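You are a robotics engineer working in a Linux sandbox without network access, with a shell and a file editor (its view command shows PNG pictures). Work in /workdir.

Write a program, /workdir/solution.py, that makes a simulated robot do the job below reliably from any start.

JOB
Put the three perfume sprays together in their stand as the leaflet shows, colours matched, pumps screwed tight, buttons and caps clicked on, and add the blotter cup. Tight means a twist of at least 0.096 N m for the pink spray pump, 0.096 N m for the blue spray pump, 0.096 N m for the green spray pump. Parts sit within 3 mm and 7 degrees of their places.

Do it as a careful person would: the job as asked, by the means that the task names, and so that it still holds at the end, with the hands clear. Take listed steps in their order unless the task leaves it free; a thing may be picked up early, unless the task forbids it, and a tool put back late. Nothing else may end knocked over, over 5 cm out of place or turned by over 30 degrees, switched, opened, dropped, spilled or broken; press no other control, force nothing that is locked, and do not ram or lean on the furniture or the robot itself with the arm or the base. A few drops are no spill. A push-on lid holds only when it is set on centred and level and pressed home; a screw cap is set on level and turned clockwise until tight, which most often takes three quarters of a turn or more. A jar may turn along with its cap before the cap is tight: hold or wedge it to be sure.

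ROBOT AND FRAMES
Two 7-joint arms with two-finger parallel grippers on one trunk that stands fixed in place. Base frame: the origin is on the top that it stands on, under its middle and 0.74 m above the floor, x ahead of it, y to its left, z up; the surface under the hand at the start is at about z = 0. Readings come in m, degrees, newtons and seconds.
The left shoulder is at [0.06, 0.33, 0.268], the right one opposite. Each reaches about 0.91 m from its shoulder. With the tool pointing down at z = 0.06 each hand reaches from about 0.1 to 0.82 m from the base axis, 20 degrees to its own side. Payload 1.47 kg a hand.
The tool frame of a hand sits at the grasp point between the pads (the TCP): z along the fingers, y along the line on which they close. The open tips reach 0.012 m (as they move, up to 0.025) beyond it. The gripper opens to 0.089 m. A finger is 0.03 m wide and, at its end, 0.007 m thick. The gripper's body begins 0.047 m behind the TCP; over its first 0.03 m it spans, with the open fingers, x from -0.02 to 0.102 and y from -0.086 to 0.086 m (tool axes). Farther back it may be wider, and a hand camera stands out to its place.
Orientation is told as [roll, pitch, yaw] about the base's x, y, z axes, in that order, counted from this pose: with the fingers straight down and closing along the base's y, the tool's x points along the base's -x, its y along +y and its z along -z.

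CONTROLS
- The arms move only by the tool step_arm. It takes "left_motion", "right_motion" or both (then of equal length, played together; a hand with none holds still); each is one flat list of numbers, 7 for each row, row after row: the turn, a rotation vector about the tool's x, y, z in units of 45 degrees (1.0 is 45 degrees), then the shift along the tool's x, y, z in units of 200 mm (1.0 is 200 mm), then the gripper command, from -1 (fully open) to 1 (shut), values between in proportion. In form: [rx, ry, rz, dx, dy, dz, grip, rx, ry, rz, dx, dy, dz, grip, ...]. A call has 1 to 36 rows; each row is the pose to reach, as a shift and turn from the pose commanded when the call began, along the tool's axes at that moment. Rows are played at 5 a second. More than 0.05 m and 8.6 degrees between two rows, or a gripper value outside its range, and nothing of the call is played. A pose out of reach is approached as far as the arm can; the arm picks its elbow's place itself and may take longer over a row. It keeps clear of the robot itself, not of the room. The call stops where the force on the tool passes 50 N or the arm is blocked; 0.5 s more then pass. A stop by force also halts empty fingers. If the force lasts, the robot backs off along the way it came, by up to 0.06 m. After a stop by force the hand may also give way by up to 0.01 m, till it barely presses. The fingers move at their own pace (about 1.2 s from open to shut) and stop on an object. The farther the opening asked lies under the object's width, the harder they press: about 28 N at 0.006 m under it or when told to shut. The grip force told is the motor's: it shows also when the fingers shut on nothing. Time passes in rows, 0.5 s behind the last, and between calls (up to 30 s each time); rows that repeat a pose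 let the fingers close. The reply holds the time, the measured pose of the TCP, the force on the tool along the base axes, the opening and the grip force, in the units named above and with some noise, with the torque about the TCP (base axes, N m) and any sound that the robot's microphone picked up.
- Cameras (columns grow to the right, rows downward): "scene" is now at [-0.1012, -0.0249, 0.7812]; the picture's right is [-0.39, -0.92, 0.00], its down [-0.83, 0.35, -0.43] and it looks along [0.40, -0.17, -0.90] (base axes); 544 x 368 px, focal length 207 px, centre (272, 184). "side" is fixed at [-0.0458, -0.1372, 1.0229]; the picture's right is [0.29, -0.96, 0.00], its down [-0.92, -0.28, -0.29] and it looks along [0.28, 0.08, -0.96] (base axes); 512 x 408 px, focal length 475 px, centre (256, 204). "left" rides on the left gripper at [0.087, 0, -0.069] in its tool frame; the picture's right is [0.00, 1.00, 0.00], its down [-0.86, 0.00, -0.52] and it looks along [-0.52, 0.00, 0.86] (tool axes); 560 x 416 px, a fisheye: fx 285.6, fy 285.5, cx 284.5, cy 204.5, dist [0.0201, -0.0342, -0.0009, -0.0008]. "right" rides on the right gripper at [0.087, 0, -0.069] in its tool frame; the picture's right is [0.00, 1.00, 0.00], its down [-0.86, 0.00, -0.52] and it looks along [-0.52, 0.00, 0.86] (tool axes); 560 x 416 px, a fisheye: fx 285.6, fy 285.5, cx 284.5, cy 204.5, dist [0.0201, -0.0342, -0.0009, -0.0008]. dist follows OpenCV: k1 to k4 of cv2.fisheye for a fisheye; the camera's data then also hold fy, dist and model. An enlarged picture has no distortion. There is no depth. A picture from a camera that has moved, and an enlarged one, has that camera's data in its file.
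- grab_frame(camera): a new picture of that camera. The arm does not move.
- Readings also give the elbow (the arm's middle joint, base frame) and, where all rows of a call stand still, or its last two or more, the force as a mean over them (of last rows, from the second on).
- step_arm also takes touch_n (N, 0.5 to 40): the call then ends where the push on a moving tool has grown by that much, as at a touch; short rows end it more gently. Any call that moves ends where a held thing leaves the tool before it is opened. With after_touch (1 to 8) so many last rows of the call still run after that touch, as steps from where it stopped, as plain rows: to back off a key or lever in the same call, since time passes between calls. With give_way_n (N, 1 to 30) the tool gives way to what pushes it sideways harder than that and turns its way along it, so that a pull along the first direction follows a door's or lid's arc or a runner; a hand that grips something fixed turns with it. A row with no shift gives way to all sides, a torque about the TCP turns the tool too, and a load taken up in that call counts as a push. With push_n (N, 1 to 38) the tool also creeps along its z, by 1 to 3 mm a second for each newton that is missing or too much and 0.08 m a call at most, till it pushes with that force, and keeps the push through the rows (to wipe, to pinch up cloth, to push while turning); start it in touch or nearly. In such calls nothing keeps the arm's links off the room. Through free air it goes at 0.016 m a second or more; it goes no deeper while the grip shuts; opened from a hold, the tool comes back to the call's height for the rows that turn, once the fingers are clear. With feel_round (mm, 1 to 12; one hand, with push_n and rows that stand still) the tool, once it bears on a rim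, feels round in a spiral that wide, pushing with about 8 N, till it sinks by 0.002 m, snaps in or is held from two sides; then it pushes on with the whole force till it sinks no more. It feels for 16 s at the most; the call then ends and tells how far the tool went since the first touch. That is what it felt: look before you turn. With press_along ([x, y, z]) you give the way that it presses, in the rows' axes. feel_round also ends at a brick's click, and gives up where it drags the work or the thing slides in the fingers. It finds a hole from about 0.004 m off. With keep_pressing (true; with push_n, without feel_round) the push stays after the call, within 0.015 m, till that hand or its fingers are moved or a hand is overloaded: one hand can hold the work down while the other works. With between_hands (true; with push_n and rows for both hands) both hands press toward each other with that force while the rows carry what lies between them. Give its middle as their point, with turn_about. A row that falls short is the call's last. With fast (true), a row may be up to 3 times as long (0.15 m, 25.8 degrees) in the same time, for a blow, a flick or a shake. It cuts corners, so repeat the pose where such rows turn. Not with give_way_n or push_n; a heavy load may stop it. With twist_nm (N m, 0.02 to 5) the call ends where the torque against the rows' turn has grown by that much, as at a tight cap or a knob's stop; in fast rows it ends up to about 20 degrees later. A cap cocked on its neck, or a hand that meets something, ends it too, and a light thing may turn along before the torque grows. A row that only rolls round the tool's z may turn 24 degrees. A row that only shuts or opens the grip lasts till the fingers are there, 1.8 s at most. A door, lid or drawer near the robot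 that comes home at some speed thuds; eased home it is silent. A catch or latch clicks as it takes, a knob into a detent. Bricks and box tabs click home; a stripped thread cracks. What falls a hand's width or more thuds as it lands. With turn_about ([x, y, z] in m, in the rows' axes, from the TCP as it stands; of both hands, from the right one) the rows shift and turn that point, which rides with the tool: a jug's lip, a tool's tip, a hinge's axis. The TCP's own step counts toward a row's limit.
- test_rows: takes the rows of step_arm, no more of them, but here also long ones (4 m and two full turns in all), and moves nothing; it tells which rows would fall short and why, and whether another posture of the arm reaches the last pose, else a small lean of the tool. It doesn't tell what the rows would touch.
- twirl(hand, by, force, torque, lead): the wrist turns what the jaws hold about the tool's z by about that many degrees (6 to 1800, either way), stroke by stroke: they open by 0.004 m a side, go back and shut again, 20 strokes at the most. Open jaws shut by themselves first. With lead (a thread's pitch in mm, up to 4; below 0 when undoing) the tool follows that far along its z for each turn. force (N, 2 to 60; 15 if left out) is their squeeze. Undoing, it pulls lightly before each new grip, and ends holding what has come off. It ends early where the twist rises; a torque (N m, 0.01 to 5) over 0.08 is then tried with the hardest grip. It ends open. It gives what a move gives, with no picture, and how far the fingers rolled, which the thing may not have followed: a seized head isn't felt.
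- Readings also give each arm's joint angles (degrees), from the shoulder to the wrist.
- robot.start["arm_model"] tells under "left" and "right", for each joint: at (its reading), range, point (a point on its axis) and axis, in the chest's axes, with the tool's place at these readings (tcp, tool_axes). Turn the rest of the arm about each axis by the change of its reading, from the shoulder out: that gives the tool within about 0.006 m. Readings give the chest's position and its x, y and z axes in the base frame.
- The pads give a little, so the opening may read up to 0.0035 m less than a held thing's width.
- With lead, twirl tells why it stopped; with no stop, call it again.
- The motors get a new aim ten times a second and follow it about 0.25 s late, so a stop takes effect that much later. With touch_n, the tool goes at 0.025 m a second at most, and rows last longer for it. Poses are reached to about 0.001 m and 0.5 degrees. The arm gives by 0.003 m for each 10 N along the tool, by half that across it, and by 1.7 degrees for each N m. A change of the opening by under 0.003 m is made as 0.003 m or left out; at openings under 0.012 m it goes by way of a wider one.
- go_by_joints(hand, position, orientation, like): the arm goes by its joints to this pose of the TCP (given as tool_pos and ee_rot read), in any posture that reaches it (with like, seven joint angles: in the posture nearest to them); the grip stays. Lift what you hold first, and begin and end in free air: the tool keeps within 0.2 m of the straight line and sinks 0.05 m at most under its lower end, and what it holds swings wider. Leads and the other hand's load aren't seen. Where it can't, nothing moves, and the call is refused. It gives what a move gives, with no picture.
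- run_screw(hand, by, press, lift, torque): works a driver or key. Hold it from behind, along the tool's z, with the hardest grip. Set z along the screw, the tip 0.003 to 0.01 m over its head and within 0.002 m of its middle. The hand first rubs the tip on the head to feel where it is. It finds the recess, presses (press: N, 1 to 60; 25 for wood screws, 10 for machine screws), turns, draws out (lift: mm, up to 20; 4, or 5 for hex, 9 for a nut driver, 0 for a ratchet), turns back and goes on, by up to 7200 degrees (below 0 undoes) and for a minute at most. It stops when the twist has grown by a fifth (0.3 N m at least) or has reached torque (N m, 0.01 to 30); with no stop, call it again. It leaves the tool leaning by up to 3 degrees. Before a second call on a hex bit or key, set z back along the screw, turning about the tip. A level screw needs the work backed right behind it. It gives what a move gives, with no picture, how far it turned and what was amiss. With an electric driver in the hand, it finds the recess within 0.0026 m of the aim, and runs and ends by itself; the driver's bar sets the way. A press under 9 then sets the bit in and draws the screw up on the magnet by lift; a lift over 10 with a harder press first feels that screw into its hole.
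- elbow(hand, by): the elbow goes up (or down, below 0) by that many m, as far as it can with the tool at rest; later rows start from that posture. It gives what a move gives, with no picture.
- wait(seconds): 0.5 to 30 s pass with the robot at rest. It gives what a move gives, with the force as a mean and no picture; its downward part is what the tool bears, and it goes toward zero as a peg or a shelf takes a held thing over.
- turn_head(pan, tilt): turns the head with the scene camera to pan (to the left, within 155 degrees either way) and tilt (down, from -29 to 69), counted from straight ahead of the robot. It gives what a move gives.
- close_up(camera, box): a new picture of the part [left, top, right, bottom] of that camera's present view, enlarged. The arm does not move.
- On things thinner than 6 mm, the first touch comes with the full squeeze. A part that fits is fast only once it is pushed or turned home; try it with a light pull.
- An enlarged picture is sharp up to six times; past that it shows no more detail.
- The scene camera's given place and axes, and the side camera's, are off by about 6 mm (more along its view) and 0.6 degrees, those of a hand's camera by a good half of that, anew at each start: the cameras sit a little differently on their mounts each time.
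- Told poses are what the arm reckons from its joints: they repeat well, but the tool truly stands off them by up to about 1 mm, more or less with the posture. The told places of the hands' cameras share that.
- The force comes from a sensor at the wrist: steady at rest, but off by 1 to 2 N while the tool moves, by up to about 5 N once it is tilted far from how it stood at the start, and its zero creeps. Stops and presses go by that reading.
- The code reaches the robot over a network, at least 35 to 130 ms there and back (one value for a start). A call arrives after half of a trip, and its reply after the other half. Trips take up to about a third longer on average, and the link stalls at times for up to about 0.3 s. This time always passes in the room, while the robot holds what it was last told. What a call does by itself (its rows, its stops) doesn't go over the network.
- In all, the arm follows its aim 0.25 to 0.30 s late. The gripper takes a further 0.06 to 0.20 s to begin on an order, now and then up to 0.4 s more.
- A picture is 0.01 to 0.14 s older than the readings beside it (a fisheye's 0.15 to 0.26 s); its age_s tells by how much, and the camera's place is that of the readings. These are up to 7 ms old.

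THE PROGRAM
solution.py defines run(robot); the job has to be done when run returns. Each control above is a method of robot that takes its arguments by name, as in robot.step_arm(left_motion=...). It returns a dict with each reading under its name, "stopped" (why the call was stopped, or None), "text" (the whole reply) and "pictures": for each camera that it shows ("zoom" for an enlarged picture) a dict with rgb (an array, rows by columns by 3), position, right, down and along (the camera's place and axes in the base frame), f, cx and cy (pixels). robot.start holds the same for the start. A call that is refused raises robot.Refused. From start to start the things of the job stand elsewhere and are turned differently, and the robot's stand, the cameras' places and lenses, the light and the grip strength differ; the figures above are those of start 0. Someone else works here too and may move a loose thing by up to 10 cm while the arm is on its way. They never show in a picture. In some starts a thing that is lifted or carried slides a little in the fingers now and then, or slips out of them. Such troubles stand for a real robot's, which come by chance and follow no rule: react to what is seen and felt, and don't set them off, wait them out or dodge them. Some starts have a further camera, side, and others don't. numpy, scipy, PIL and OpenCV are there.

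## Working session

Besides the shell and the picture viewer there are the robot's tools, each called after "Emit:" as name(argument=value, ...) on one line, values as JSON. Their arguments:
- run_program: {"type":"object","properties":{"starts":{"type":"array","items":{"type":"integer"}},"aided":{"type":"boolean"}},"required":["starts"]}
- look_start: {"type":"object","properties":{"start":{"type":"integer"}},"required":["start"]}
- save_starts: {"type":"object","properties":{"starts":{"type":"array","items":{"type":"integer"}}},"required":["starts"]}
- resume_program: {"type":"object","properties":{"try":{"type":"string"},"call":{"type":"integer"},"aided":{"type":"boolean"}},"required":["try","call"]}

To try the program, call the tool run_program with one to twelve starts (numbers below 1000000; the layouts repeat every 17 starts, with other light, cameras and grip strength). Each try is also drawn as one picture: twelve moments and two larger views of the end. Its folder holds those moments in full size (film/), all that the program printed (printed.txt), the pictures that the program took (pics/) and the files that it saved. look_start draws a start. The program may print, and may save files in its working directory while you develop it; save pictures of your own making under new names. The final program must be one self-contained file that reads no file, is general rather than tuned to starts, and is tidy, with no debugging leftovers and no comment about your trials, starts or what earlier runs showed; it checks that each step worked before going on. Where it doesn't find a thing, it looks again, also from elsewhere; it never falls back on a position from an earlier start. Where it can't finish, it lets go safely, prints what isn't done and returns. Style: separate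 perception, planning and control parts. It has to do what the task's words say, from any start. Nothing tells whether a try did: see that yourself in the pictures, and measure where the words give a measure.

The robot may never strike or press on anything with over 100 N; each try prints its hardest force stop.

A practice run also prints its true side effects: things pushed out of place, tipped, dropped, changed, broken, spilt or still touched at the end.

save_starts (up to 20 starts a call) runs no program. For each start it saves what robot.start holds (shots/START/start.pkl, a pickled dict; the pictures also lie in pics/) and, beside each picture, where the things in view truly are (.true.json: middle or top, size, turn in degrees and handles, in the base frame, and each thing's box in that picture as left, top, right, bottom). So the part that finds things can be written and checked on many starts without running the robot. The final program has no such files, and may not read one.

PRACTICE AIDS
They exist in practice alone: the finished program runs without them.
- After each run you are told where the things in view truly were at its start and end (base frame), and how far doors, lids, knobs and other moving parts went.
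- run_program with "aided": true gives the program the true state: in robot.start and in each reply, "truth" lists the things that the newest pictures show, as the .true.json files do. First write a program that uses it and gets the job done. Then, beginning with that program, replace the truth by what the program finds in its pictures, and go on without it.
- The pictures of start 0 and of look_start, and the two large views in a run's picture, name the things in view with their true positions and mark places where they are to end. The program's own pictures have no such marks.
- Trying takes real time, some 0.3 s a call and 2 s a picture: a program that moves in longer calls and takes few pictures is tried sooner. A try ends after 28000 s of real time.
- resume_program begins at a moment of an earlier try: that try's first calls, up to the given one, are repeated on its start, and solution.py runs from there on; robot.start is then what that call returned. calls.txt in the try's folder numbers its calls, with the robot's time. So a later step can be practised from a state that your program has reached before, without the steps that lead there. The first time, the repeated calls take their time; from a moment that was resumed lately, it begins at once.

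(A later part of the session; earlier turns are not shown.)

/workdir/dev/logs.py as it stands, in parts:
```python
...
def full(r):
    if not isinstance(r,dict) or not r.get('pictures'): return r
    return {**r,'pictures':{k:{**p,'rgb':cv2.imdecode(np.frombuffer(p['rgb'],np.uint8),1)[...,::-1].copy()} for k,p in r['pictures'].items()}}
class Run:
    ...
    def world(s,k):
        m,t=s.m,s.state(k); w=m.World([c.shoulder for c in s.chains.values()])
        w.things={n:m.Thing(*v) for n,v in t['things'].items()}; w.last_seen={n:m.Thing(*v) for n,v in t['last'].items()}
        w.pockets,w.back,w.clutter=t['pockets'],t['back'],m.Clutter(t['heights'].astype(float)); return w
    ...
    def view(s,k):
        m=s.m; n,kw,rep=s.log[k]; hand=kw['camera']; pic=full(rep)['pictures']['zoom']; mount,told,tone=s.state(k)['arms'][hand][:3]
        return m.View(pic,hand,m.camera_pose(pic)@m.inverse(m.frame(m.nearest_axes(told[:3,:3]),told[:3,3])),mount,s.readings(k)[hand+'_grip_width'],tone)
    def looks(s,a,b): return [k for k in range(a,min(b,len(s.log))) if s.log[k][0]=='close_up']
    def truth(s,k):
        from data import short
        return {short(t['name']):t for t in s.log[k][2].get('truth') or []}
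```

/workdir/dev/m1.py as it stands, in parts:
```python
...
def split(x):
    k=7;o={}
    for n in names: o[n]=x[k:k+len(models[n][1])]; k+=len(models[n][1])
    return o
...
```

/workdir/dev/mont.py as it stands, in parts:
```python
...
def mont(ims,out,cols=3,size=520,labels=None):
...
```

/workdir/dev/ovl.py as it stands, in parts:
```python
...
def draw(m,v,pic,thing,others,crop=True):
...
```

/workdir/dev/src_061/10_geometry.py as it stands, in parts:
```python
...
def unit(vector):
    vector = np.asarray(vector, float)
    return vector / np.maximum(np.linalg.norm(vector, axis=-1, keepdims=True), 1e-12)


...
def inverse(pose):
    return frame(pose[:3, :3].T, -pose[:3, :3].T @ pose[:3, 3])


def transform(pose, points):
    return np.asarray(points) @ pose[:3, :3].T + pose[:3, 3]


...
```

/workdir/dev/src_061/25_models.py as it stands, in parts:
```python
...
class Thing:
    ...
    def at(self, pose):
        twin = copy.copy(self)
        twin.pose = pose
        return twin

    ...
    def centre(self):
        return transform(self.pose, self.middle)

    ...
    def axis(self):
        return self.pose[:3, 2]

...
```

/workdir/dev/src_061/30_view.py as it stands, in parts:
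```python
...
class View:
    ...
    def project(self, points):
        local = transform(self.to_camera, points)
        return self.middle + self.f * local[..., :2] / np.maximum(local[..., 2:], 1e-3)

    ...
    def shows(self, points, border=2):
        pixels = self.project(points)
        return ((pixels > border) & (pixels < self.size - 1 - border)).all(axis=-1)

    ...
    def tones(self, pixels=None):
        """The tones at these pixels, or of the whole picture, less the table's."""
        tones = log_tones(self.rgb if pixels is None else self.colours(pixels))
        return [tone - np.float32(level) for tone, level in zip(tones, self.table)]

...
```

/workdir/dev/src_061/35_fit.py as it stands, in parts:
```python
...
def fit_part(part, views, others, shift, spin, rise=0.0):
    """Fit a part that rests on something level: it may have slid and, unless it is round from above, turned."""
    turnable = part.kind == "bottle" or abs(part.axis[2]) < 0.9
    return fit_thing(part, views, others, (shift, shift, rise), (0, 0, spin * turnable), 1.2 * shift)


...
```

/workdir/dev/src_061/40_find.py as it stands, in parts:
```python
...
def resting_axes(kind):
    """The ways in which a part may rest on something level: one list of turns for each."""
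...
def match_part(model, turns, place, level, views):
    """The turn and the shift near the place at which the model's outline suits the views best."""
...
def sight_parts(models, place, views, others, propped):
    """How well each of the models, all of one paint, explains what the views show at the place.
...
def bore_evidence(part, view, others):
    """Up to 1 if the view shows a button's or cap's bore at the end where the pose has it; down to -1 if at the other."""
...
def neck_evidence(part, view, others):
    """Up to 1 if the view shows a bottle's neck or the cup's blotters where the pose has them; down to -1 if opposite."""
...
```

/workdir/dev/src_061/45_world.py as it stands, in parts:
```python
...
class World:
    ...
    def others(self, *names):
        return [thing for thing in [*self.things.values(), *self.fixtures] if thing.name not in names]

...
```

View /workdir/dev/a.png

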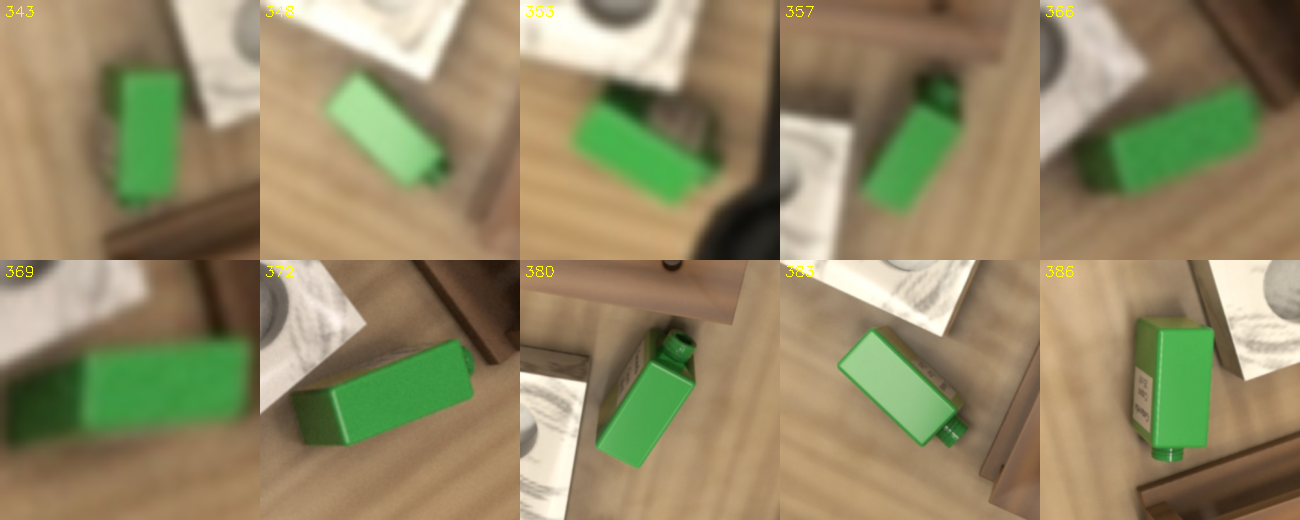

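```bash
cd /workdir && export PYTHONPATH=dev:$PYTHONPATH OMP_NUM_THREADS=1 && cat > dev/t92.py <<'E'
from logs import *; from mont import mont; from ovl import draw
R=Run('062_start325'); m=R.m; W=R.world(345); o=W.others('green bottle')
V=[R.view(k) for k in (372,380,383,386)]
for s in m.sight_parts([m.Thing('bottle','green')],np.array([.2608,-.1643,0]),V,o,True): print(round(s[0],2),s[1].centre.round(3),s[1].axis.round(2))
ims=[];lab=[]
R=Run('062_start331'); m=R.m
for ks in (R.looks(575,590),(594,596,598),(616,),(623,627),(645,653)):
    W=R.world(max(ks[0]-1,589)); W=R.world(610) if 'green bottle' not in W and ks[0]>600 else W
    b=W['green bottle'] if 'green bottle' in W else W.last_seen['green bottle']; o=W.others(b.name)
    for k in ks:
        v=R.view(k); print(k,b.centre.round(3),b.axis.round(2),round(m.neck_evidence(b,v,o),2),R.truth(k).get(b.name,{}).get('centre'))
        if v.f>400: ims.append(draw(m,v,full(R.log[k][2])['pictures']['zoom']['rgb'],b,o,False)); lab.append(str(k))
mont(ims,'/workdir/dev/a.png',4,380,lab)
E
python3 dev/t92.py
```

```text
0.4 [ 0.263 -0.158  0.018] [ 0.34  0.94 -0.  ]
0.29 [ 0.26  -0.157  0.018] [ 0.32  0.95 -0.03]
0.22 [ 0.266 -0.156  0.03 ] [ 0. -0.  1.]
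0.4 [ 0.26  -0.155  0.017] [0.24 0.05 0.97]
0.24 [ 0.266 -0.158  0.012] [0.33 0.94 0.  ]
0.08 [ 0.264 -0.161  0.016] [0.35 0.92 0.18]
575 [0.188 0.529 0.018] [-0.27  0.96 -0.  ] 0.0 [0.189, 0.526, 0.018]
576 [0.188 0.529 0.018] [-0.27  0.96 -0.  ] 0.0 [0.189, 0.526, 0.018]
577 [0.188 0.529 0.018] [-0.27  0.96 -0.  ] 0.0 [0.189, 0.526, 0.018]
578 [0.188 0.529 0.018] [-0.27  0.96 -0.  ] 0.0 [0.189, 0.526, 0.018]
581 [0.188 0.529 0.018] [-0.27  0.96 -0.  ] 0.0 [0.189, 0.526, 0.018]
584 [0.188 0.529 0.018] [-0.27  0.96 -0.  ] 0.0 [0.189, 0.526, 0.018]
585 [0.188 0.529 0.018] [-0.27  0.96 -0.  ] 0.0 [0.189, 0.526, 0.018]
586 [0.188 0.529 0.018] [-0.27  0.96 -0.  ] 0.0 [0.189, 0.526, 0.018]
587 [0.188 0.529 0.018] [-0.27  0.96 -0.  ] 0.0 [0.189, 0.526, 0.018]
588 [0.188 0.529 0.018] [-0.27  0.96 -0.  ] 0.0 [0.189, 0.526, 0.018]
594 [0.188 0.529 0.018] [-0.27  0.96 -0.  ] 0.65 [0.189, 0.526, 0.018]
596 [0.188 0.529 0.018] [-0.27  0.96 -0.  ] 0.51 [0.189, 0.526, 0.018]
598 [0.188 0.529 0.018] [-0.27  0.96 -0.  ] 0.5 [0.189, 0.526, 0.018]
616 [0.146 0.702 0.018] [-0.87  0.5   0.  ] 0.0 [0.146, 0.703, 0.018]
623 [0.14  0.706 0.018] [-0.86  0.51  0.  ] 0.0 [0.146, 0.703, 0.018]
627 [0.14  0.706 0.018] [-0.86  0.51  0.  ] 0.0 [0.146, 0.703, 0.018]
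645 [0.45  0.725 0.03 ] [0. 0. 1.] 0.0 [0.45, 0.725, 0.031]
653 [0.45  0.725 0.03 ] [0. 0. 1.] 0.0 [0.45, 0.725, 0.031]
```

View /workdir/dev/a.png

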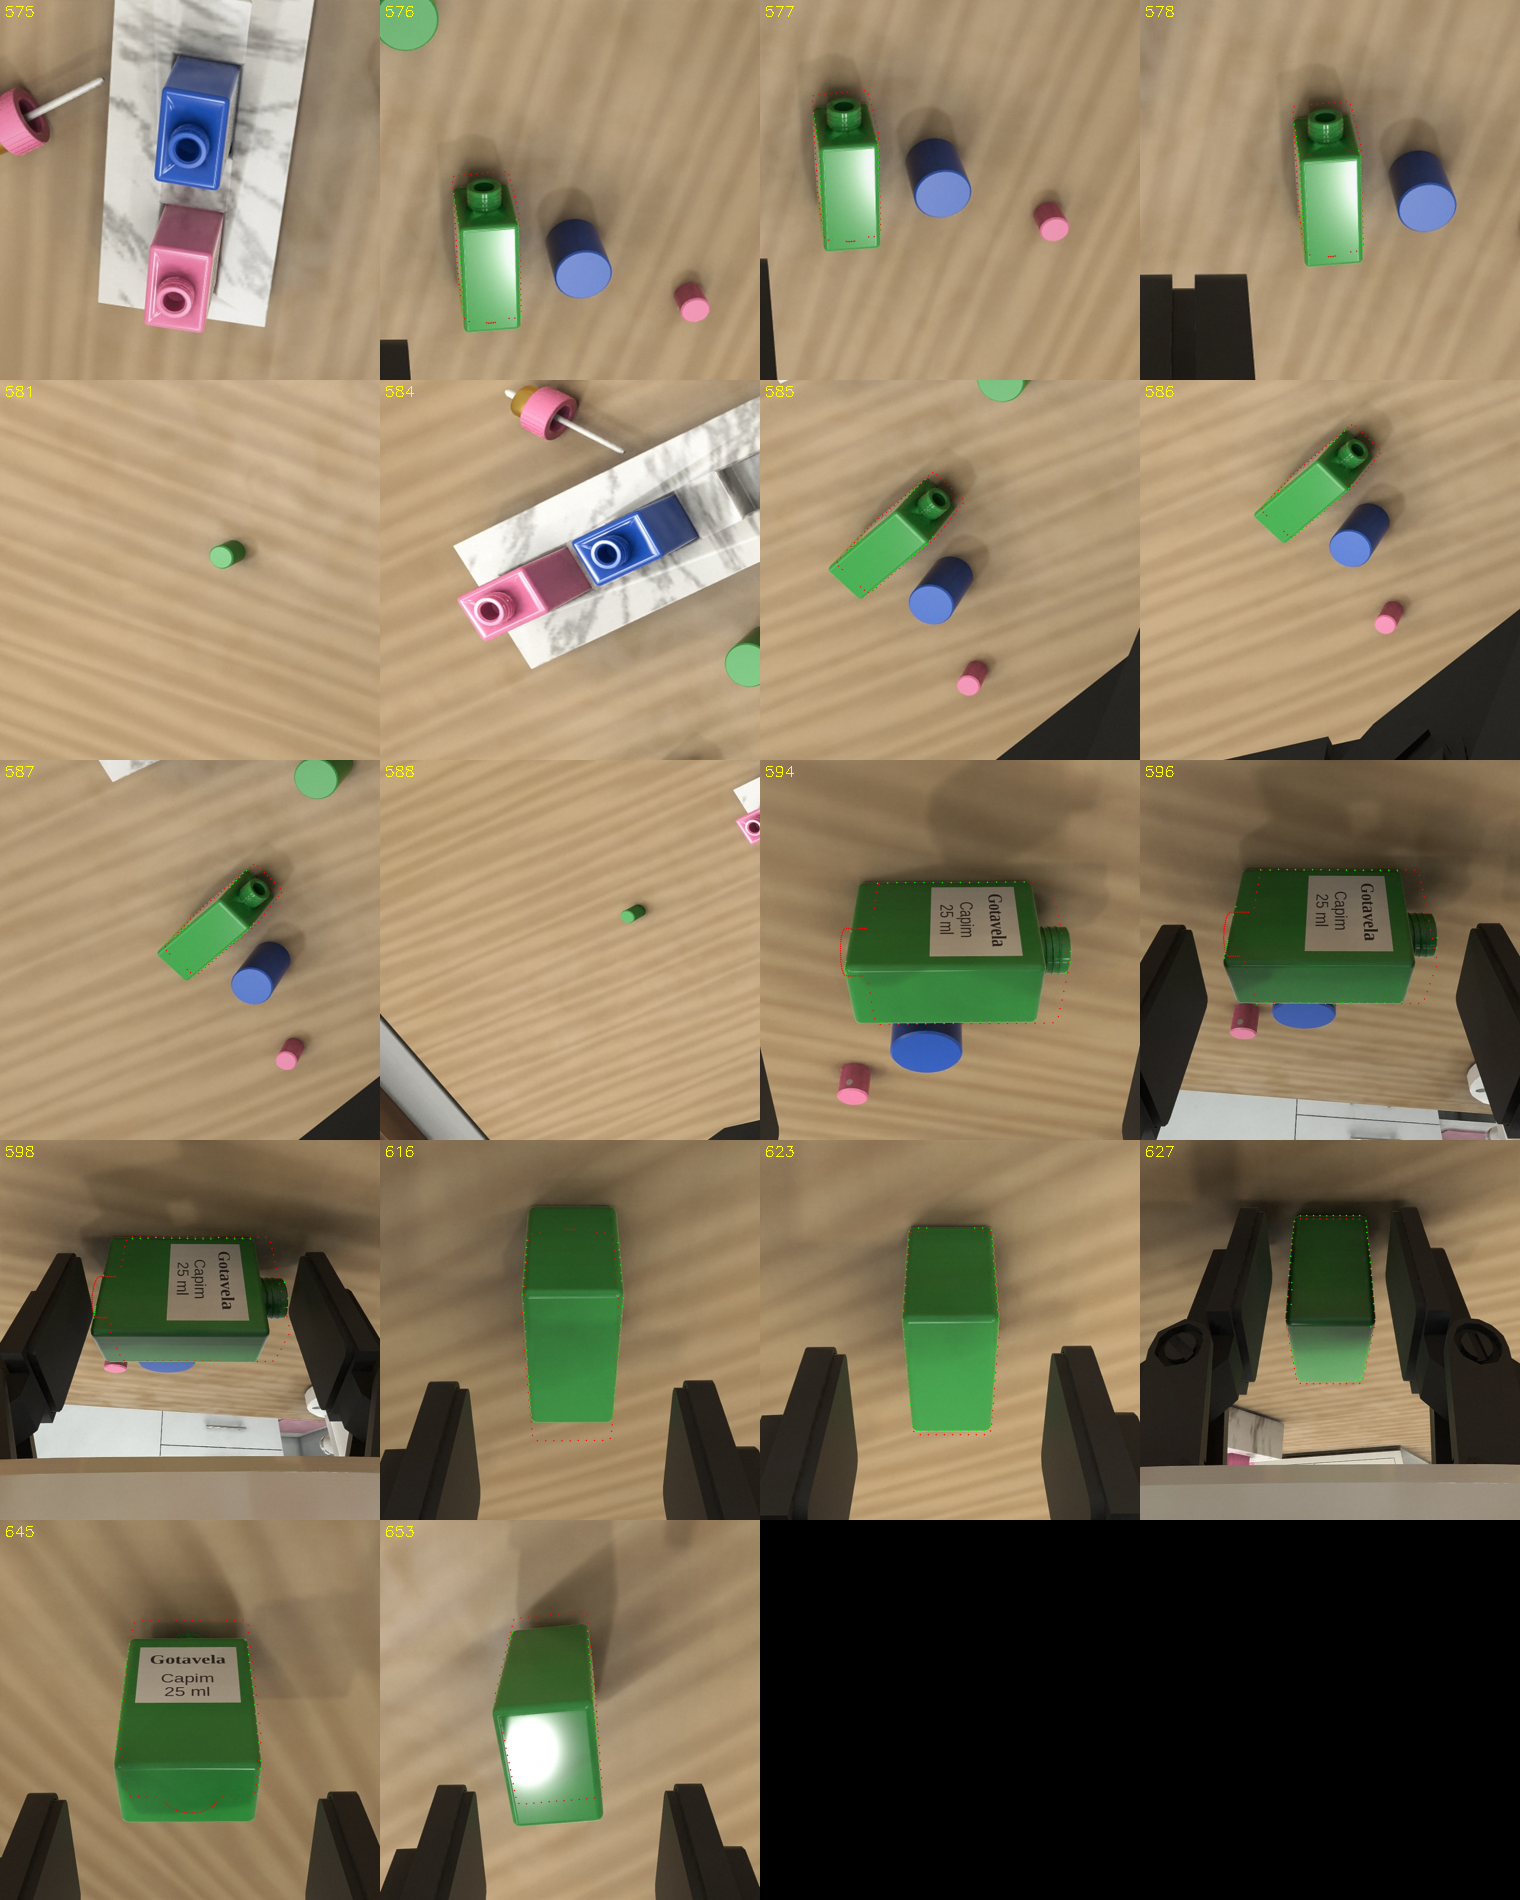

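```bash
cd /workdir && export PYTHONPATH=dev:$PYTHONPATH OMP_NUM_THREADS=1 && cat > dev/t93.py <<'E'
from logs import *
def rough(m,part,view,others):
    s=part.solids[0]; eye=m.transform(m.inverse(part.pose),view.eye); end=0.052*(eye[2]>0.026)
    line=np.linspace(-0.009,0.009,10); P=m.transform(part.pose,np.stack(np.meshgrid(line,line,end),-1)[:,:,0])
    L=view.tones(view.project(P))[2]
    return round(abs(m.unit(eye-end*m.Z)[2]),2), round(float(np.abs(m.ndimage.laplace(L)[1:-1,1:-1]).mean()),3)
def case(d,ks,name,note):
    R=Run(d); m=R.m; out=[]
    for k in R.looks(*ks):
        t=R.truth(k).get(name); v=R.view(k)
        if not t or v.f<400 or not v.shows(np.array(t['centre']),80): continue
        box=m.Thing('bottle',name.split()[0]); box=m.Thing('bottle',box.colour,None,box.solids[:1]); best=None
        c=np.array(t['centre']); lvl=t['foot_top_z'][0] if 'foot_top_z' in t else c[2]-.0305
        tilt=t.get('tilt',0); A=m.resting_axes('bottle'); turns=A[0] if tilt<20 or tilt>160 else A[1]+A[2]
        _,pose=m.match_part(box,turns,c*(1,1,0),lvl+0.009*(tilt>160),[v]); f=m.fit_part(box.at(pose),[v],[],0.004,12)
        out.append((k,int(v.f),round(f.agreement,1),*rough(m,box.at(f.pose),v,[])))
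    print(d,name,note); print('   ',*[' '.join(map(str,o))+' |' for o in out])
case('062_start331',(500,628),'green bottle','576-587 neck; 616-627 foot')
case('062_start331',(640,713),'green bottle','foot up')
case('062_start331',(100,470),'green bottle','neck up')
case('062_start325',(370,390),'green bottle','372 foot, 380 neck, 386 foot')
case('062_start333',(300,350),'blue bottle','lying')
case('061_start311',(100,300),'blue bottle','neck up')
case('061_start311',(100,270),'pink bottle','neck up')
case('062_start334',(300,440),'blue bottle','lying')
E
python3 dev/t93.py; cat > dev/t94.py <<'E'
from logs import *; from mont import mont
R=Run('062_start339'); m=R.m; W=R.world(1298); W2=R.world(1308); n='pink button'; b=W2[n] if n in W2 else W2.last_seen[n]; o=W2.others(n); print(b.axis)
ims=[];lab=[]
for k in R.looks(1275,1320):
    v=R.view(k)
    if v.f>400 and v.shows(b.centre,30):
        x,y=v.project(b.centre).astype(int); h=int(v.f*.016/np.linalg.norm(v.eye-b.centre)); ims.append(v.rgb[max(y-h,0):y+h,max(x-h,0):x+h,::-1]); lab.append(f'{k} {m.bore_evidence(b,v,o):.2f}')
mont(ims,'/workdir/dev/a.png',6,230,lab)
E
python3 dev/t94.py; grep "^\[1\(29\|3[0-7]\)[0-9]\]" runs/062_start339/dev.txt | cut -c1-170
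```

```text
062_start331 green bottle 576-587 neck; 616-627 foot
    507 1615 0.9 0.23 0.028 | 510 1573 0.6 0.13 0.498 | 513 1716 0.8 0.5 0.599 | 516 1211 0.8 0.59 0.636 | 563 1641 0.8 0.23 0.029 | 564 1615 0.9 0.23 0.031 | 569 1592 0.7 0.13 0.486 | 570 1559 0.7 0.13 0.503 | 571 1573 0.7 0.13 0.465 | 576 1680 0.8 0.49 0.62 | 577 1673 0.8 0.49 0.583 | 578 1721 0.8 0.49 0.602 | 585 1322 0.8 0.6 0.634 | 586 1240 0.8 0.6 0.606 | 587 1220 0.8 0.6 0.619 | 594 819 0.9 0.15 0.138 | 596 593 0.9 0.17 0.105 | 598 466 0.9 0.19 0.062 | 600 469 1.0 0.18 0.077 | 602 469 0.9 0.18 0.052 | 606 469 0.5 0.19 0.073 | 616 897 1.0 0.62 0.048 | 623 901 1.0 0.69 0.043 | 625 674 1.0 0.8 0.064 | 627 555 1.0 0.86 0.081 |
062_start331 green bottle foot up
    645 847 1.0 0.62 0.055 | 653 849 1.0 0.82 0.052 | 661 851 1.0 0.81 0.044 | 669 867 0.9 0.95 0.054 | 678 868 1.0 0.95 0.037 | 686 846 1.0 0.81 0.039 | 693 858 1.0 0.62 0.032 | 701 853 1.0 0.6 0.037 | 708 842 1.0 0.87 0.04 | 710 652 1.0 0.75 0.049 | 712 528 0.9 0.66 0.05 |
062_start331 green bottle neck up
    104 1015 1.0 0.82 0.731 | 116 1168 0.9 0.88 0.945 | 136 1402 0.9 0.7 0.877 | 167 1413 0.9 0.94 1.597 | 464 843 0.9 0.65 1.063 | 466 625 0.9 0.49 0.926 | 468 499 0.9 0.37 0.961 |
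062_start325 green bottle 372 foot, 380 neck, 386 foot
    372 1228 0.6 0.4 0.063 | 380 1664 0.6 0.36 0.39 | 383 1545 0.4 0.01 0.183 | 386 1557 0.6 0.15 0.153 |
062_start333 blue bottle lying
    318 1545 0.9 0.15 0.541 | 319 1537 0.9 0.15 0.555 | 322 1569 0.5 0.1 0.043 | 323 1526 0.5 0.1 0.045 | 332 1283 0.9 0.28 0.574 | 333 1309 0.7 0.27 0.435 | 336 1211 0.9 0.09 0.027 | 337 1197 0.9 0.09 0.034 | 344 918 0.9 0.17 0.659 | 346 708 0.9 0.01 0.091 | 348 589 1.0 0.1 0.058 |
061_start311 blue bottle neck up
    100 1068 0.9 0.99 2.037 | 101 1007 0.9 0.99 1.964 | 108 1499 1.0 0.94 1.425 | 109 1486 1.0 0.94 1.389 | 119 1626 0.9 0.99 1.534 | 120 1644 0.9 0.99 1.523 | 140 1468 1.0 0.87 1.194 | 141 1545 1.0 0.87 1.224 | 293 876 0.9 0.83 1.13 | 295 656 0.8 0.71 0.952 | 297 533 0.7 0.61 0.688 | 299 535 0.8 0.61 0.842 |
061_start311 pink bottle neck up
    126 1585 0.9 0.95 0.875 | 146 1615 0.9 0.96 1.013 | 258 1204 1.0 0.91 0.861 | 267 877 1.0 0.83 0.59 | 269 656 1.0 0.71 0.596 |
062_start334 blue bottle lying
    322 1507 0.5 0.05 0.106 | 323 1551 0.5 0.05 0.077 | 326 1301 0.7 0.17 0.059 | 327 1399 0.7 0.17 0.064 | 330 1256 0.9 0.08 0.035 | 331 1337 0.9 0.08 0.028 | 340 1353 0.8 0.2 0.498 | 341 1314 0.8 0.2 0.449 | 347 850 0.9 0.68 0.701 | 349 624 0.9 0.79 0.71 | 365 802 0.9 0.82 0.858 | 367 587 1.0 0.9 1.045 | 382 769 0.9 0.74 0.753 | 384 656 0.9 0.88 0.951 | 399 789 0.9 0.35 0.034 | 401 563 1.0 0.46 0.041 | 403 436 1.0 0.55 0.054 | 405 437 0.9 0.55 0.057 | 407 437 1.0 0.55 0.041 | 411 437 0.9 0.55 0.033 | 421 863 0.9 0.12 0.422 | 435 917 0.9 0.13 0.443 |
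[ 9.99999001e-01 -1.41323838e-03 -2.54443925e-12]
[1297] REFOUND pink button [0.476 0.401 0.006] [-1.  0.  0.] ([0.475, 0.4, 0.006], 90)
[1297] PLAN pink button left 4.3 fam0/-90 w13 u0 v5 to[0.482 0.4   0.006] | c0.0 tilt0 cam-0 o27 e1 l1 | c0.0 tilt0 cam-0 o27 e1 l1 t None
[1303]   meas pink button a1.00/70 [0.2,-0.7,0.5]
[1305]   meas pink button a1.00/70 [0.2,-0.5,0.5]
[1307]   meas pink button a0.99/70 [0.2,-0.4,0.5]
[1307] Trouble: the pink button lies another way round than it seemed to.
[1308] PLAN pink button left 4.3 fam0/90 w13 u0 v5 to[0.468 0.4   0.006] | c0.0 tilt0 cam-0 o27 e1 l1 | c0.0 tilt0 cam-0 o27 e1 l1 t 2524.2
[1314]   meas pink button a1.00/70 [0.3,-0.3,0.5]
[1316]   meas pink button a1.00/70 [0.2,-0.4,0.5]
[1318]   meas pink button a0.97/70 [0.1,-0.4,0.5]
[1320]   hold w12.8  truth-belief [-0.3,0.8,0.3] tilt 90 vs 90
[1322]   hold w12.8  truth-belief [0.3,0.7,0.1] tilt 90 vs 90
[1326]   hold w12.8  truth-belief [-0.1,-0.4,-0.1] tilt 90 vs 90
[1330]   feel True short by [-0.2,0.4,1.2] F [ 0.6 -1.   0.8]
[1364] REFOUND pink button [0.475 0.4   0.006] [-1. -0.  0.] ([0.475, 0.4, 0.006], 90)
[1364] PLAN pink button left 4.3 fam0/-90 w13 u0 v5 to[0.482 0.4   0.006] | c0.0 tilt0 cam0 o27 e1 l1 | c0.0 tilt0 cam-0 o27 e1 l1 t None
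[1370]   meas pink button a1.00/70 [-0.0,-0.3,0.5]
[1372]   meas pink button a1.00/70 [-0.1,-0.2,0.5]
[1374]   meas pink button a0.98/70 [-0.1,-0.1,0.5]
[1374] Trouble: the pink button lies another way round than it seemed to.
[1375] PLAN pink button left 4.3 fam0/90 w13 u0 v5 to[0.468 0.4   0.006] | c0.0 tilt0 cam0 o27 e1 l1 | c0.0 tilt0 cam-0 o27 e1 l1 t 2671.0
```

View /workdir/dev/a.png

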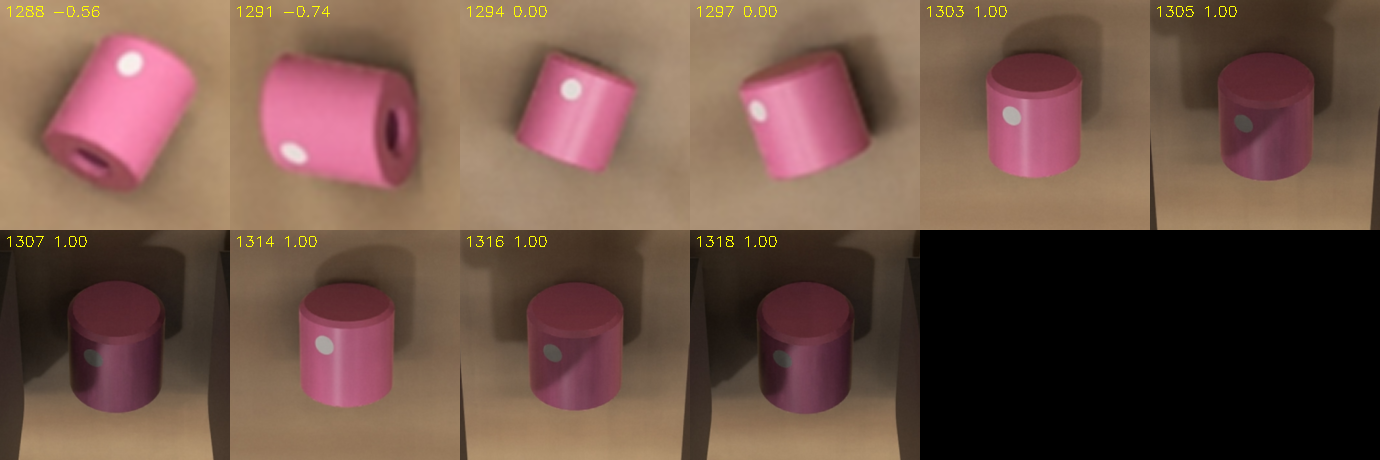

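```bash
cd /workdir && ls src dev | head -150 && wc -l src/*.py
```

```text
dev:
_state.py
a.png
aims.py
b.png
before_ring.py
build.py
calls.py
carry.pkl
comp.py
ctl0.py
data.py
drops.py
dump_sight.py
e1.py
e10.py
e11.py
e12.py
e13.py
e14.py
e15.py
e16.py
e17.py
e18.py
e2.py
e20.py
e3.py
e4.py
e5.py
e6.py
e7.py
e8.py
e9.py
ed.py
exp_stress.py
exp_twist.py
explib.py
explib2.py
found17.pkl
found18.pkl
found19.pkl
found20.pkl
found21.pkl
found22.pkl
found23.pkl
found24.pkl
found25.pkl
found26.pkl
found27.pkl
found28.pkl
found29.pkl
found3.pkl
found30.pkl
found31.pkl
found32.pkl
found33.pkl
hook.py
insp.pkl
kin0.py
logs.py
m0.png
m1.png
m1.py
m2.py
m3.py
meas.py
mem.py
mk.sh
mont.py
o1.txt
o2.txt
oB.txt
oBD.txt
oD.txt
ov.sh
ovl.py
pics.py
plan_all.py
replay.py
resume.py
setup0.py
show.py
sight
sight.py
solution_054.py
spy.py
src_056
src_061
src_pre_mem
stand.pkl
stats.py
stops.py
survey0.py
survey1.py
t1.py
t10.py
t11.py
t12.py
t2.py
t20.py
t21.py
t22.py
t23.py
t24.py
t25.py
t26.py
t27.py
t28.py
t29.py
t3.py
t4.py
t40.py
t41.py
t42.py
t43.py
t44.py
t45.py
t46.py
t47.py
t48.py
t49.py
t5.py
t51.py
t52.py
t53.py
t54.py
t55.py
t56.py
t57.py
t58.py
t59.py
t6.py
t60.py
t61.py
t62.py
t63.py
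t64.py
t65.py
t66.py
t67.py
t68.py
t69.py
t7.py
t70.py
t71.py
t72.py
t73.py
t74.py
t75.py
t76.py
    14 src/00_head.py
    93 src/10_geometry.py
    55 src/20_solids.py
   135 src/25_models.py
   165 src/30_view.py
   218 src/35_fit.py
   257 src/40_find.py
    97 src/45_world.py
    75 src/50_kinematics.py
   119 src/55_route.py
   218 src/60_grasp.py
   180 src/65_plan.py
   195 src/70_arm.py
   175 src/75_crew.py
   241 src/80_skills.py
   233 src/90_job.py
  2470 total
```

```bash
cd /workdir && cat src/40_find.py
```

```text
# ----------------------------------------------------------------------------
# Perception: finding things in several views
# ----------------------------------------------------------------------------

class Chart:
    """A level grid over part of the table; rows run along y, columns along x."""

    def __init__(self, low, high, cell):
        self.low, self.cell = np.array(low[:2]), cell
        self.size = tuple(int(n) for n in np.ceil((np.array(high[:2]) - self.low) / cell))

    def point(self, row, column):
        return np.append(self.low + self.cell * np.array([column, row]), 0)

    def places(self):
        """Every cell's point, by row and column."""
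        x, y = (self.low[k] + self.cell * np.arange(self.size[k]) for k in (0, 1))
        return np.stack(np.meshgrid(x, y, 0), -1)[:, :, 0]

    def warp(self, view, image, z, method=cv2.INTER_LINEAR):
        """The image as it falls on the level plane at height z; 0 outside the picture."""
        mapping = view.plane_map(frame(origin=(*self.low, z))) * (self.cell, self.cell, 1)
        return cv2.warpPerspective(image, mapping, self.size, flags=method | cv2.WARP_INVERSE_MAP)

    def votes(self, views, paint, *heights):
        """For each height, the share of the views that see the paint at each place."""
        painted, seen = np.zeros((2, len(heights), *self.size[::-1]), np.float32)
        for view in views:
            unblocked = view.unblocked().astype(np.float32)
            score = view.score(paint) * unblocked
            for k, z in enumerate(heights):
                painted[k] += self.warp(view, score, z)
                seen[k] += self.warp(view, unblocked, z)
        return painted / (seen + 0.3)


def best_views(views, points, others, count):
    """The views that show the points most fully and closely."""
    merits = []
    for view in views:
        shown = view.shows(points)
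        for other in others + view.blockers:
            if shown.any():
                shown[shown] = ~hidden(view, points[shown], other)
        merits.append(shown.mean() ** 3 * np.sqrt(view.f / np.linalg.norm(view.eye - points.mean(axis=0))))
    return [views[k] for k in np.argsort(merits)[::-1][:count] if merits[k] > 0.1 * max(merits)]


def find_far_edge(views):
    """The x up to which the table is plainly seen."""
    chart = Chart((0.6, -0.8), (0.9, 0.9), 0.005)
    widths = (chart.votes(views, "table", 0)[0] > 0.7).sum(axis=0) * chart.cell
    return chart.point(0, np.flatnonzero(widths > 0.08).max(initial=0))[0]


def find_slab(kind, views, others):
    """The stand or the pump holder, roughly, by its long level top; or None."""
    model = Thing(kind)
    top = model.solids[0]
    chart = Chart(*WORK_AREA, 0.004)
    votes = chart.votes(views, top.paint, top.centre[2] + top.half[2])[0]
    line = np.arange(-40, 41) * chart.cell
    plane = np.stack(np.meshgrid(line, line, 0), -1)[:, :, 0]
    yaws, matches = range(0, 180, 3), []
    for yaw in yaws:
        outside = Box(*(both_ways(half) for half in top.half[:2]), (-1, 1)).distance(plane @ turn(Z, yaw))
        inner, outer = outside < -0.002, (outside > 0.008) & (outside < 0.028)
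        matches.append(cv2.filter2D(votes, -1, inner / inner.sum() - outer / outer.sum(), borderType=cv2.BORDER_CONSTANT))
    merits, best_yaws = np.max(matches, axis=0), np.argmax(matches, axis=0)
    peaks = np.argwhere((merits == ndimage.maximum_filter(merits, 31)) & (merits > max(0.2, 0.5 * merits.max())))
    fits = []
    for row, column in peaks:
        guess = model.at(frame(turn(Z, yaws[best_yaws[row, column]]), chart.point(row, column)))
        near = best_views(views, transform(guess.pose, top.skin(0.03)), others, 8)
        fits.append(fit_slab(slide_to_outline(guess, near, others, 0.03), near, others, 0.006))
    fit = max(fits, key=lambda fit: fit.agreement, default=None)
    return model.at(fit.pose) if fit and fit.agreement > 0.3 else None


def read_strips(stand, views, others):
    """The stand turned so that its coloured strips face its -y, and each colour's pocket; or None."""
    columns = np.array([[(x, -0.0365, z) for z in np.linspace(0.0095, 0.0195, 5)] for x in np.linspace(-0.011, 0.011, 5)])
    readings = []
    for pose in (stand.pose, stand.pose @ frame(turn(Z, 180))):
        scores, weights = np.zeros((3, 3)), np.full((3, 1), 1.0)
        for view, (k, pocket) in itertools.product(views, enumerate(POCKETS)):
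            points = transform(pose, columns + pocket * X)
            sight = view.eye - points[2, 2]
            height = 0.011 * view.f * -unit(sight) @ pose[:3, 1] / np.linalg.norm(sight)
            shown = view.shows(points) & (height > 2)
            for other in others + view.blockers:
                if shown.any():
                    shown[shown] = ~hidden(view, points[shown], other)
            best = [(view.score(colour, view.project(points)) * shown).max(axis=1) for colour in COLOURS]
            scores[k] += min(height, 8) * np.mean(best, axis=1)
            weights[k] += min(height, 8) * shown.any(axis=1).mean()
        for order in itertools.permutations(range(3)):
            readings.append(((scores / weights)[order, range(3)].sum(), pose, order))
    readings.sort(key=lambda reading: -reading[0])
    merit, pose, order = readings[0]
    if merit < 1.2 or merit - readings[1][0] < 0.4:
        return None
    return stand.at(pose), {colour: POCKETS[k] for colour, k in zip(COLOURS, order)}


def resting_axes(kind):
    """The ways in which a part may rest on something level: one list of turns for each."""
    yaws = [turn(Z, yaw) for yaw in range(0, 360, 20)]
    lying = [yaw @ turn(Y, 90) for yaw in yaws]
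    if kind == "bottle":
        return [yaws[:9], lying, [axes @ turn(Z, 90) for axes in lying]]
    if kind == "pump":
        return [lying[:9], lying[9:], [axes @ turn(Y, 27) for axes in lying]]
    return [yaws[:1], lying if kind == "cup" else lying[:9]]


def rested(part, axes, place, level):
    """The part turned so, with its main solid over the place, resting at that level."""
    pose = frame(axes, place - axes @ part.solids[0].centre)
    return part.at(shifted(pose, (level - part.at(pose).bottom) * Z))


def match_part(model, turns, place, level, views):
    """The turn and the shift near the place at which the model's outline suits the views best."""
    shifts, guesses = lattice(0.018 if model.radius > 0.025 else 0.009, 0.003), []
    for axes in turns:
        pose = rested(model, axes, place, level).pose
        merits, count = 0, 0
        for view, solid in itertools.product(views, model.solids[:2 if model.kind == "pump" else 1]):
            points, normals = outline_samples(view, pose, solid, 24)
            merits = merits + contrast(view, solid.paint, transform(pose, points), normals, shifts, 0.003)
            count += len(points)
        guesses.append((merits.max() / count, shifted(pose, shifts[merits.argmax()])))
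    return max(guesses, key=lambda guess: guess[0])


def levels_near(place, others):
    """Heights on which something at this place could rest."""
    levels = {0.0}
    for other in others:
        for solid in other.solids if other.kind in ("stand", "holder") else []:
            top = solid.centre[2] + solid.half[2]
            if solid.distance(transform(inverse(other.pose), place + top * Z)) < 0.015:
                levels |= {POCKET_FLOOR, STAND_TOP} if other.kind == "stand" else {0.008, 0.05}
    return levels


def find_spots(paints, views, area, known):
    """(paint, place) wherever most views agree on a paint above the table, apart from the known things."""
    chart = Chart(*area, 0.002)
    heights = np.arange(0.006, 0.066, 0.006)
    table = cv2.GaussianBlur(chart.votes(views, "table", 0)[0], (0, 0), 10)
    spots = []
    for paint in paints:
        votes = np.max([cv2.GaussianBlur(level, (0, 0), 1.2) for level in chart.votes(views, paint, *heights)], axis=0)
        peaks = (votes > 0.4) & (votes > 0.85 * ndimage.maximum_filter(votes, 17))
        labels, count = ndimage.label(ndimage.binary_dilation(peaks, iterations=2))
        for row, column in ndimage.center_of_mass(peaks, labels, range(1, count + 1)):
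            place = chart.point(row, column)
            near = [thing for thing in known if thing.distance(place + np.outer(heights, Z)).min() < 0.003]
            on_table = table[int(row), int(column)] > 0.2 or any(thing.kind in ("stand", "holder") for thing in near)
            if on_table and not any(solid.paint == paint or thing.kind == "mast" for thing in near for solid in thing.solids):
                spots.append((paint, place))
    return spots


def rimmed_share(part, view):
    """The share of the part's outline along which a thin bright line runs."""
    points, normals = outline_samples(view, part.pose, part.solids[0], 40)
    along = np.arange(-9, 10) * max(0.0004 * view.f / view.depth(part.centre), 0.8)
    light = view.tones(view.project(transform(part.pose, points))[:, None] + along[:, None] * normals[:, None])[2]
    return ramp((light[:, 4:-4] - np.maximum(light[:, :-8], light[:, 8:])).max(axis=1), 0.1, 0.25).mean()


def judged(model, fit, views, doubt=0.0):
    """The part as fitted, with a merit. Pans of eye shadow look like the small parts, but for their white rims."""
    part = model.at(fit.pose)
    if part.kind not in ("bottle", "cup"):
        doubt += 0.5 * ramp(np.mean([rimmed_share(part, view) for view in views]), 0.15, 0.6)
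    return (fit.agreement - doubt) * ramp(fit.samples, 0, 40), part, views


def sight_parts(models, place, views, others, propped):
    """How well each of the models, all of one paint, explains what the views show at the place.

    propped allows for a part that doesn't rest level.
    """
    guesses = [(*match_part(model, turns, place, level, views[:3]), model)
               for model in models for turns in resting_axes(model.kind) for level in levels_near(place, others)]
    sightings = []
    for merit, pose, model in sorted(guesses, key=lambda guess: -guess[0])[:4]:
        if merit > 0.1:
            fit = fit_part(model.at(pose), views, others, 0.005, 12)
            sightings.append(judged(model, fit, views))
            if propped and fit.agreement < 0.8:
                sightings.append(judged(model, fit_thing(model.at(fit.pose), views, others, 0.006, 20, 0.009), views, 0.2))
    return sightings


def choose_parts(sightings, others):
    """The best sighting of each part, such that no two share a place."""
    found = []
    for merit, part, views in sorted(sightings, key=lambda sighting: -sighting[0]):
        core = transform(part.pose, part.solids[0].centre)
        if merit > 0.48 and not any(other.name == part.name or (other.kind != "stand" and other.distance(core) < 0.003)
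                                    for other in found + others):
            found.append(true_attitude(part, views, others))
    return found


def bore_evidence(part, view, others):
    """Up to 1 if the view shows a button's or cap's bore at the end where the pose has it; down to -1 if at the other."""
    solid, bore = part.solids[0], BORES[part.kind]
    pose = fit_across(part, view, others, 0.002).pose
    eye = transform(inverse(pose), view.eye)
    end, side = (solid.z[0], 1) if eye[2] < solid.centre[2] else (solid.z[1], -1)
    rings = transform(pose, [Cylinder.ring(r, end, 24) for r in (0.5 * bore, (bore + solid.r) / 2)])
    if not view.shows(rings).all() or any(hidden(view, rings[0], other).any() for other in others + view.blockers):
        return 0.0
    inner, outer = np.median(view.tones(view.project(rings))[2], axis=1)
    return side * ramp(-side * unit(eye - end * Z)[2], 0.15, 0.45) * (2 * ramp(outer - inner, 0.04, 0.2) - 1)


def end_for_end(part):
    pivot = transform(part.pose, part.solids[0].centre)
    return part.at(nudged(part.pose, np.append(np.zeros(3), np.pi * part.pose[:3, 0]), pivot))


def neck_evidence(part, view, others):
    """Up to 1 if the view shows a bottle's neck or the cup's blotters where the pose has them; down to -1 if opposite."""
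    neck, paint, shares = part.solids[1], part.colour or "white", []
    for guess in (part, end_for_end(part)):
        points = transform(guess.pose, Cylinder.ring(0.5 * neck.r, neck.centre[2], 12))
        shown = view.shows(points) & ~hidden(view, points, guess, neck, paint)
        for other in others + view.blockers:
            shown &= ~hidden(view, points, other, None, paint)
        shares.append(np.mean(shown * (ramp(view.score(paint, view.project(points)), 0, 0.5) - 0.5)))
    return shares[0] - shares[1]


def true_attitude(part, views, others):
    """The part standing or lying, and this way round or that, as the views show it. In doubt it stays as it is."""
    def misfit(guess):
        return np.mean([fit_across(guess, view, others, 0.002).misfit for view in views]) - 0.00005 * (guess is part)

    if part.kind in BORES:
        attitudes = [np.eye(3)] + [turn(Z, yaw) @ turn(Y, 90) for yaw in range(0, 180, 45)]
        guesses = [rested(part, axes, part.centre, part.bottom) for axes in attitudes]
        best = min([part] + [part.at(fit_part(guess, views, others, 0.002, 25).pose) for guess in guesses], key=misfit)
    elif part.kind == "pump" or part.axis[2] > 0.7:
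        return part
    else:
        best = part
    evidence = bore_evidence if part.kind in BORES else neck_evidence
    return end_for_end(best) if sum(evidence(best, view, others) for view in views) + 0.1 * best.axis @ part.axis < 0 else best
```

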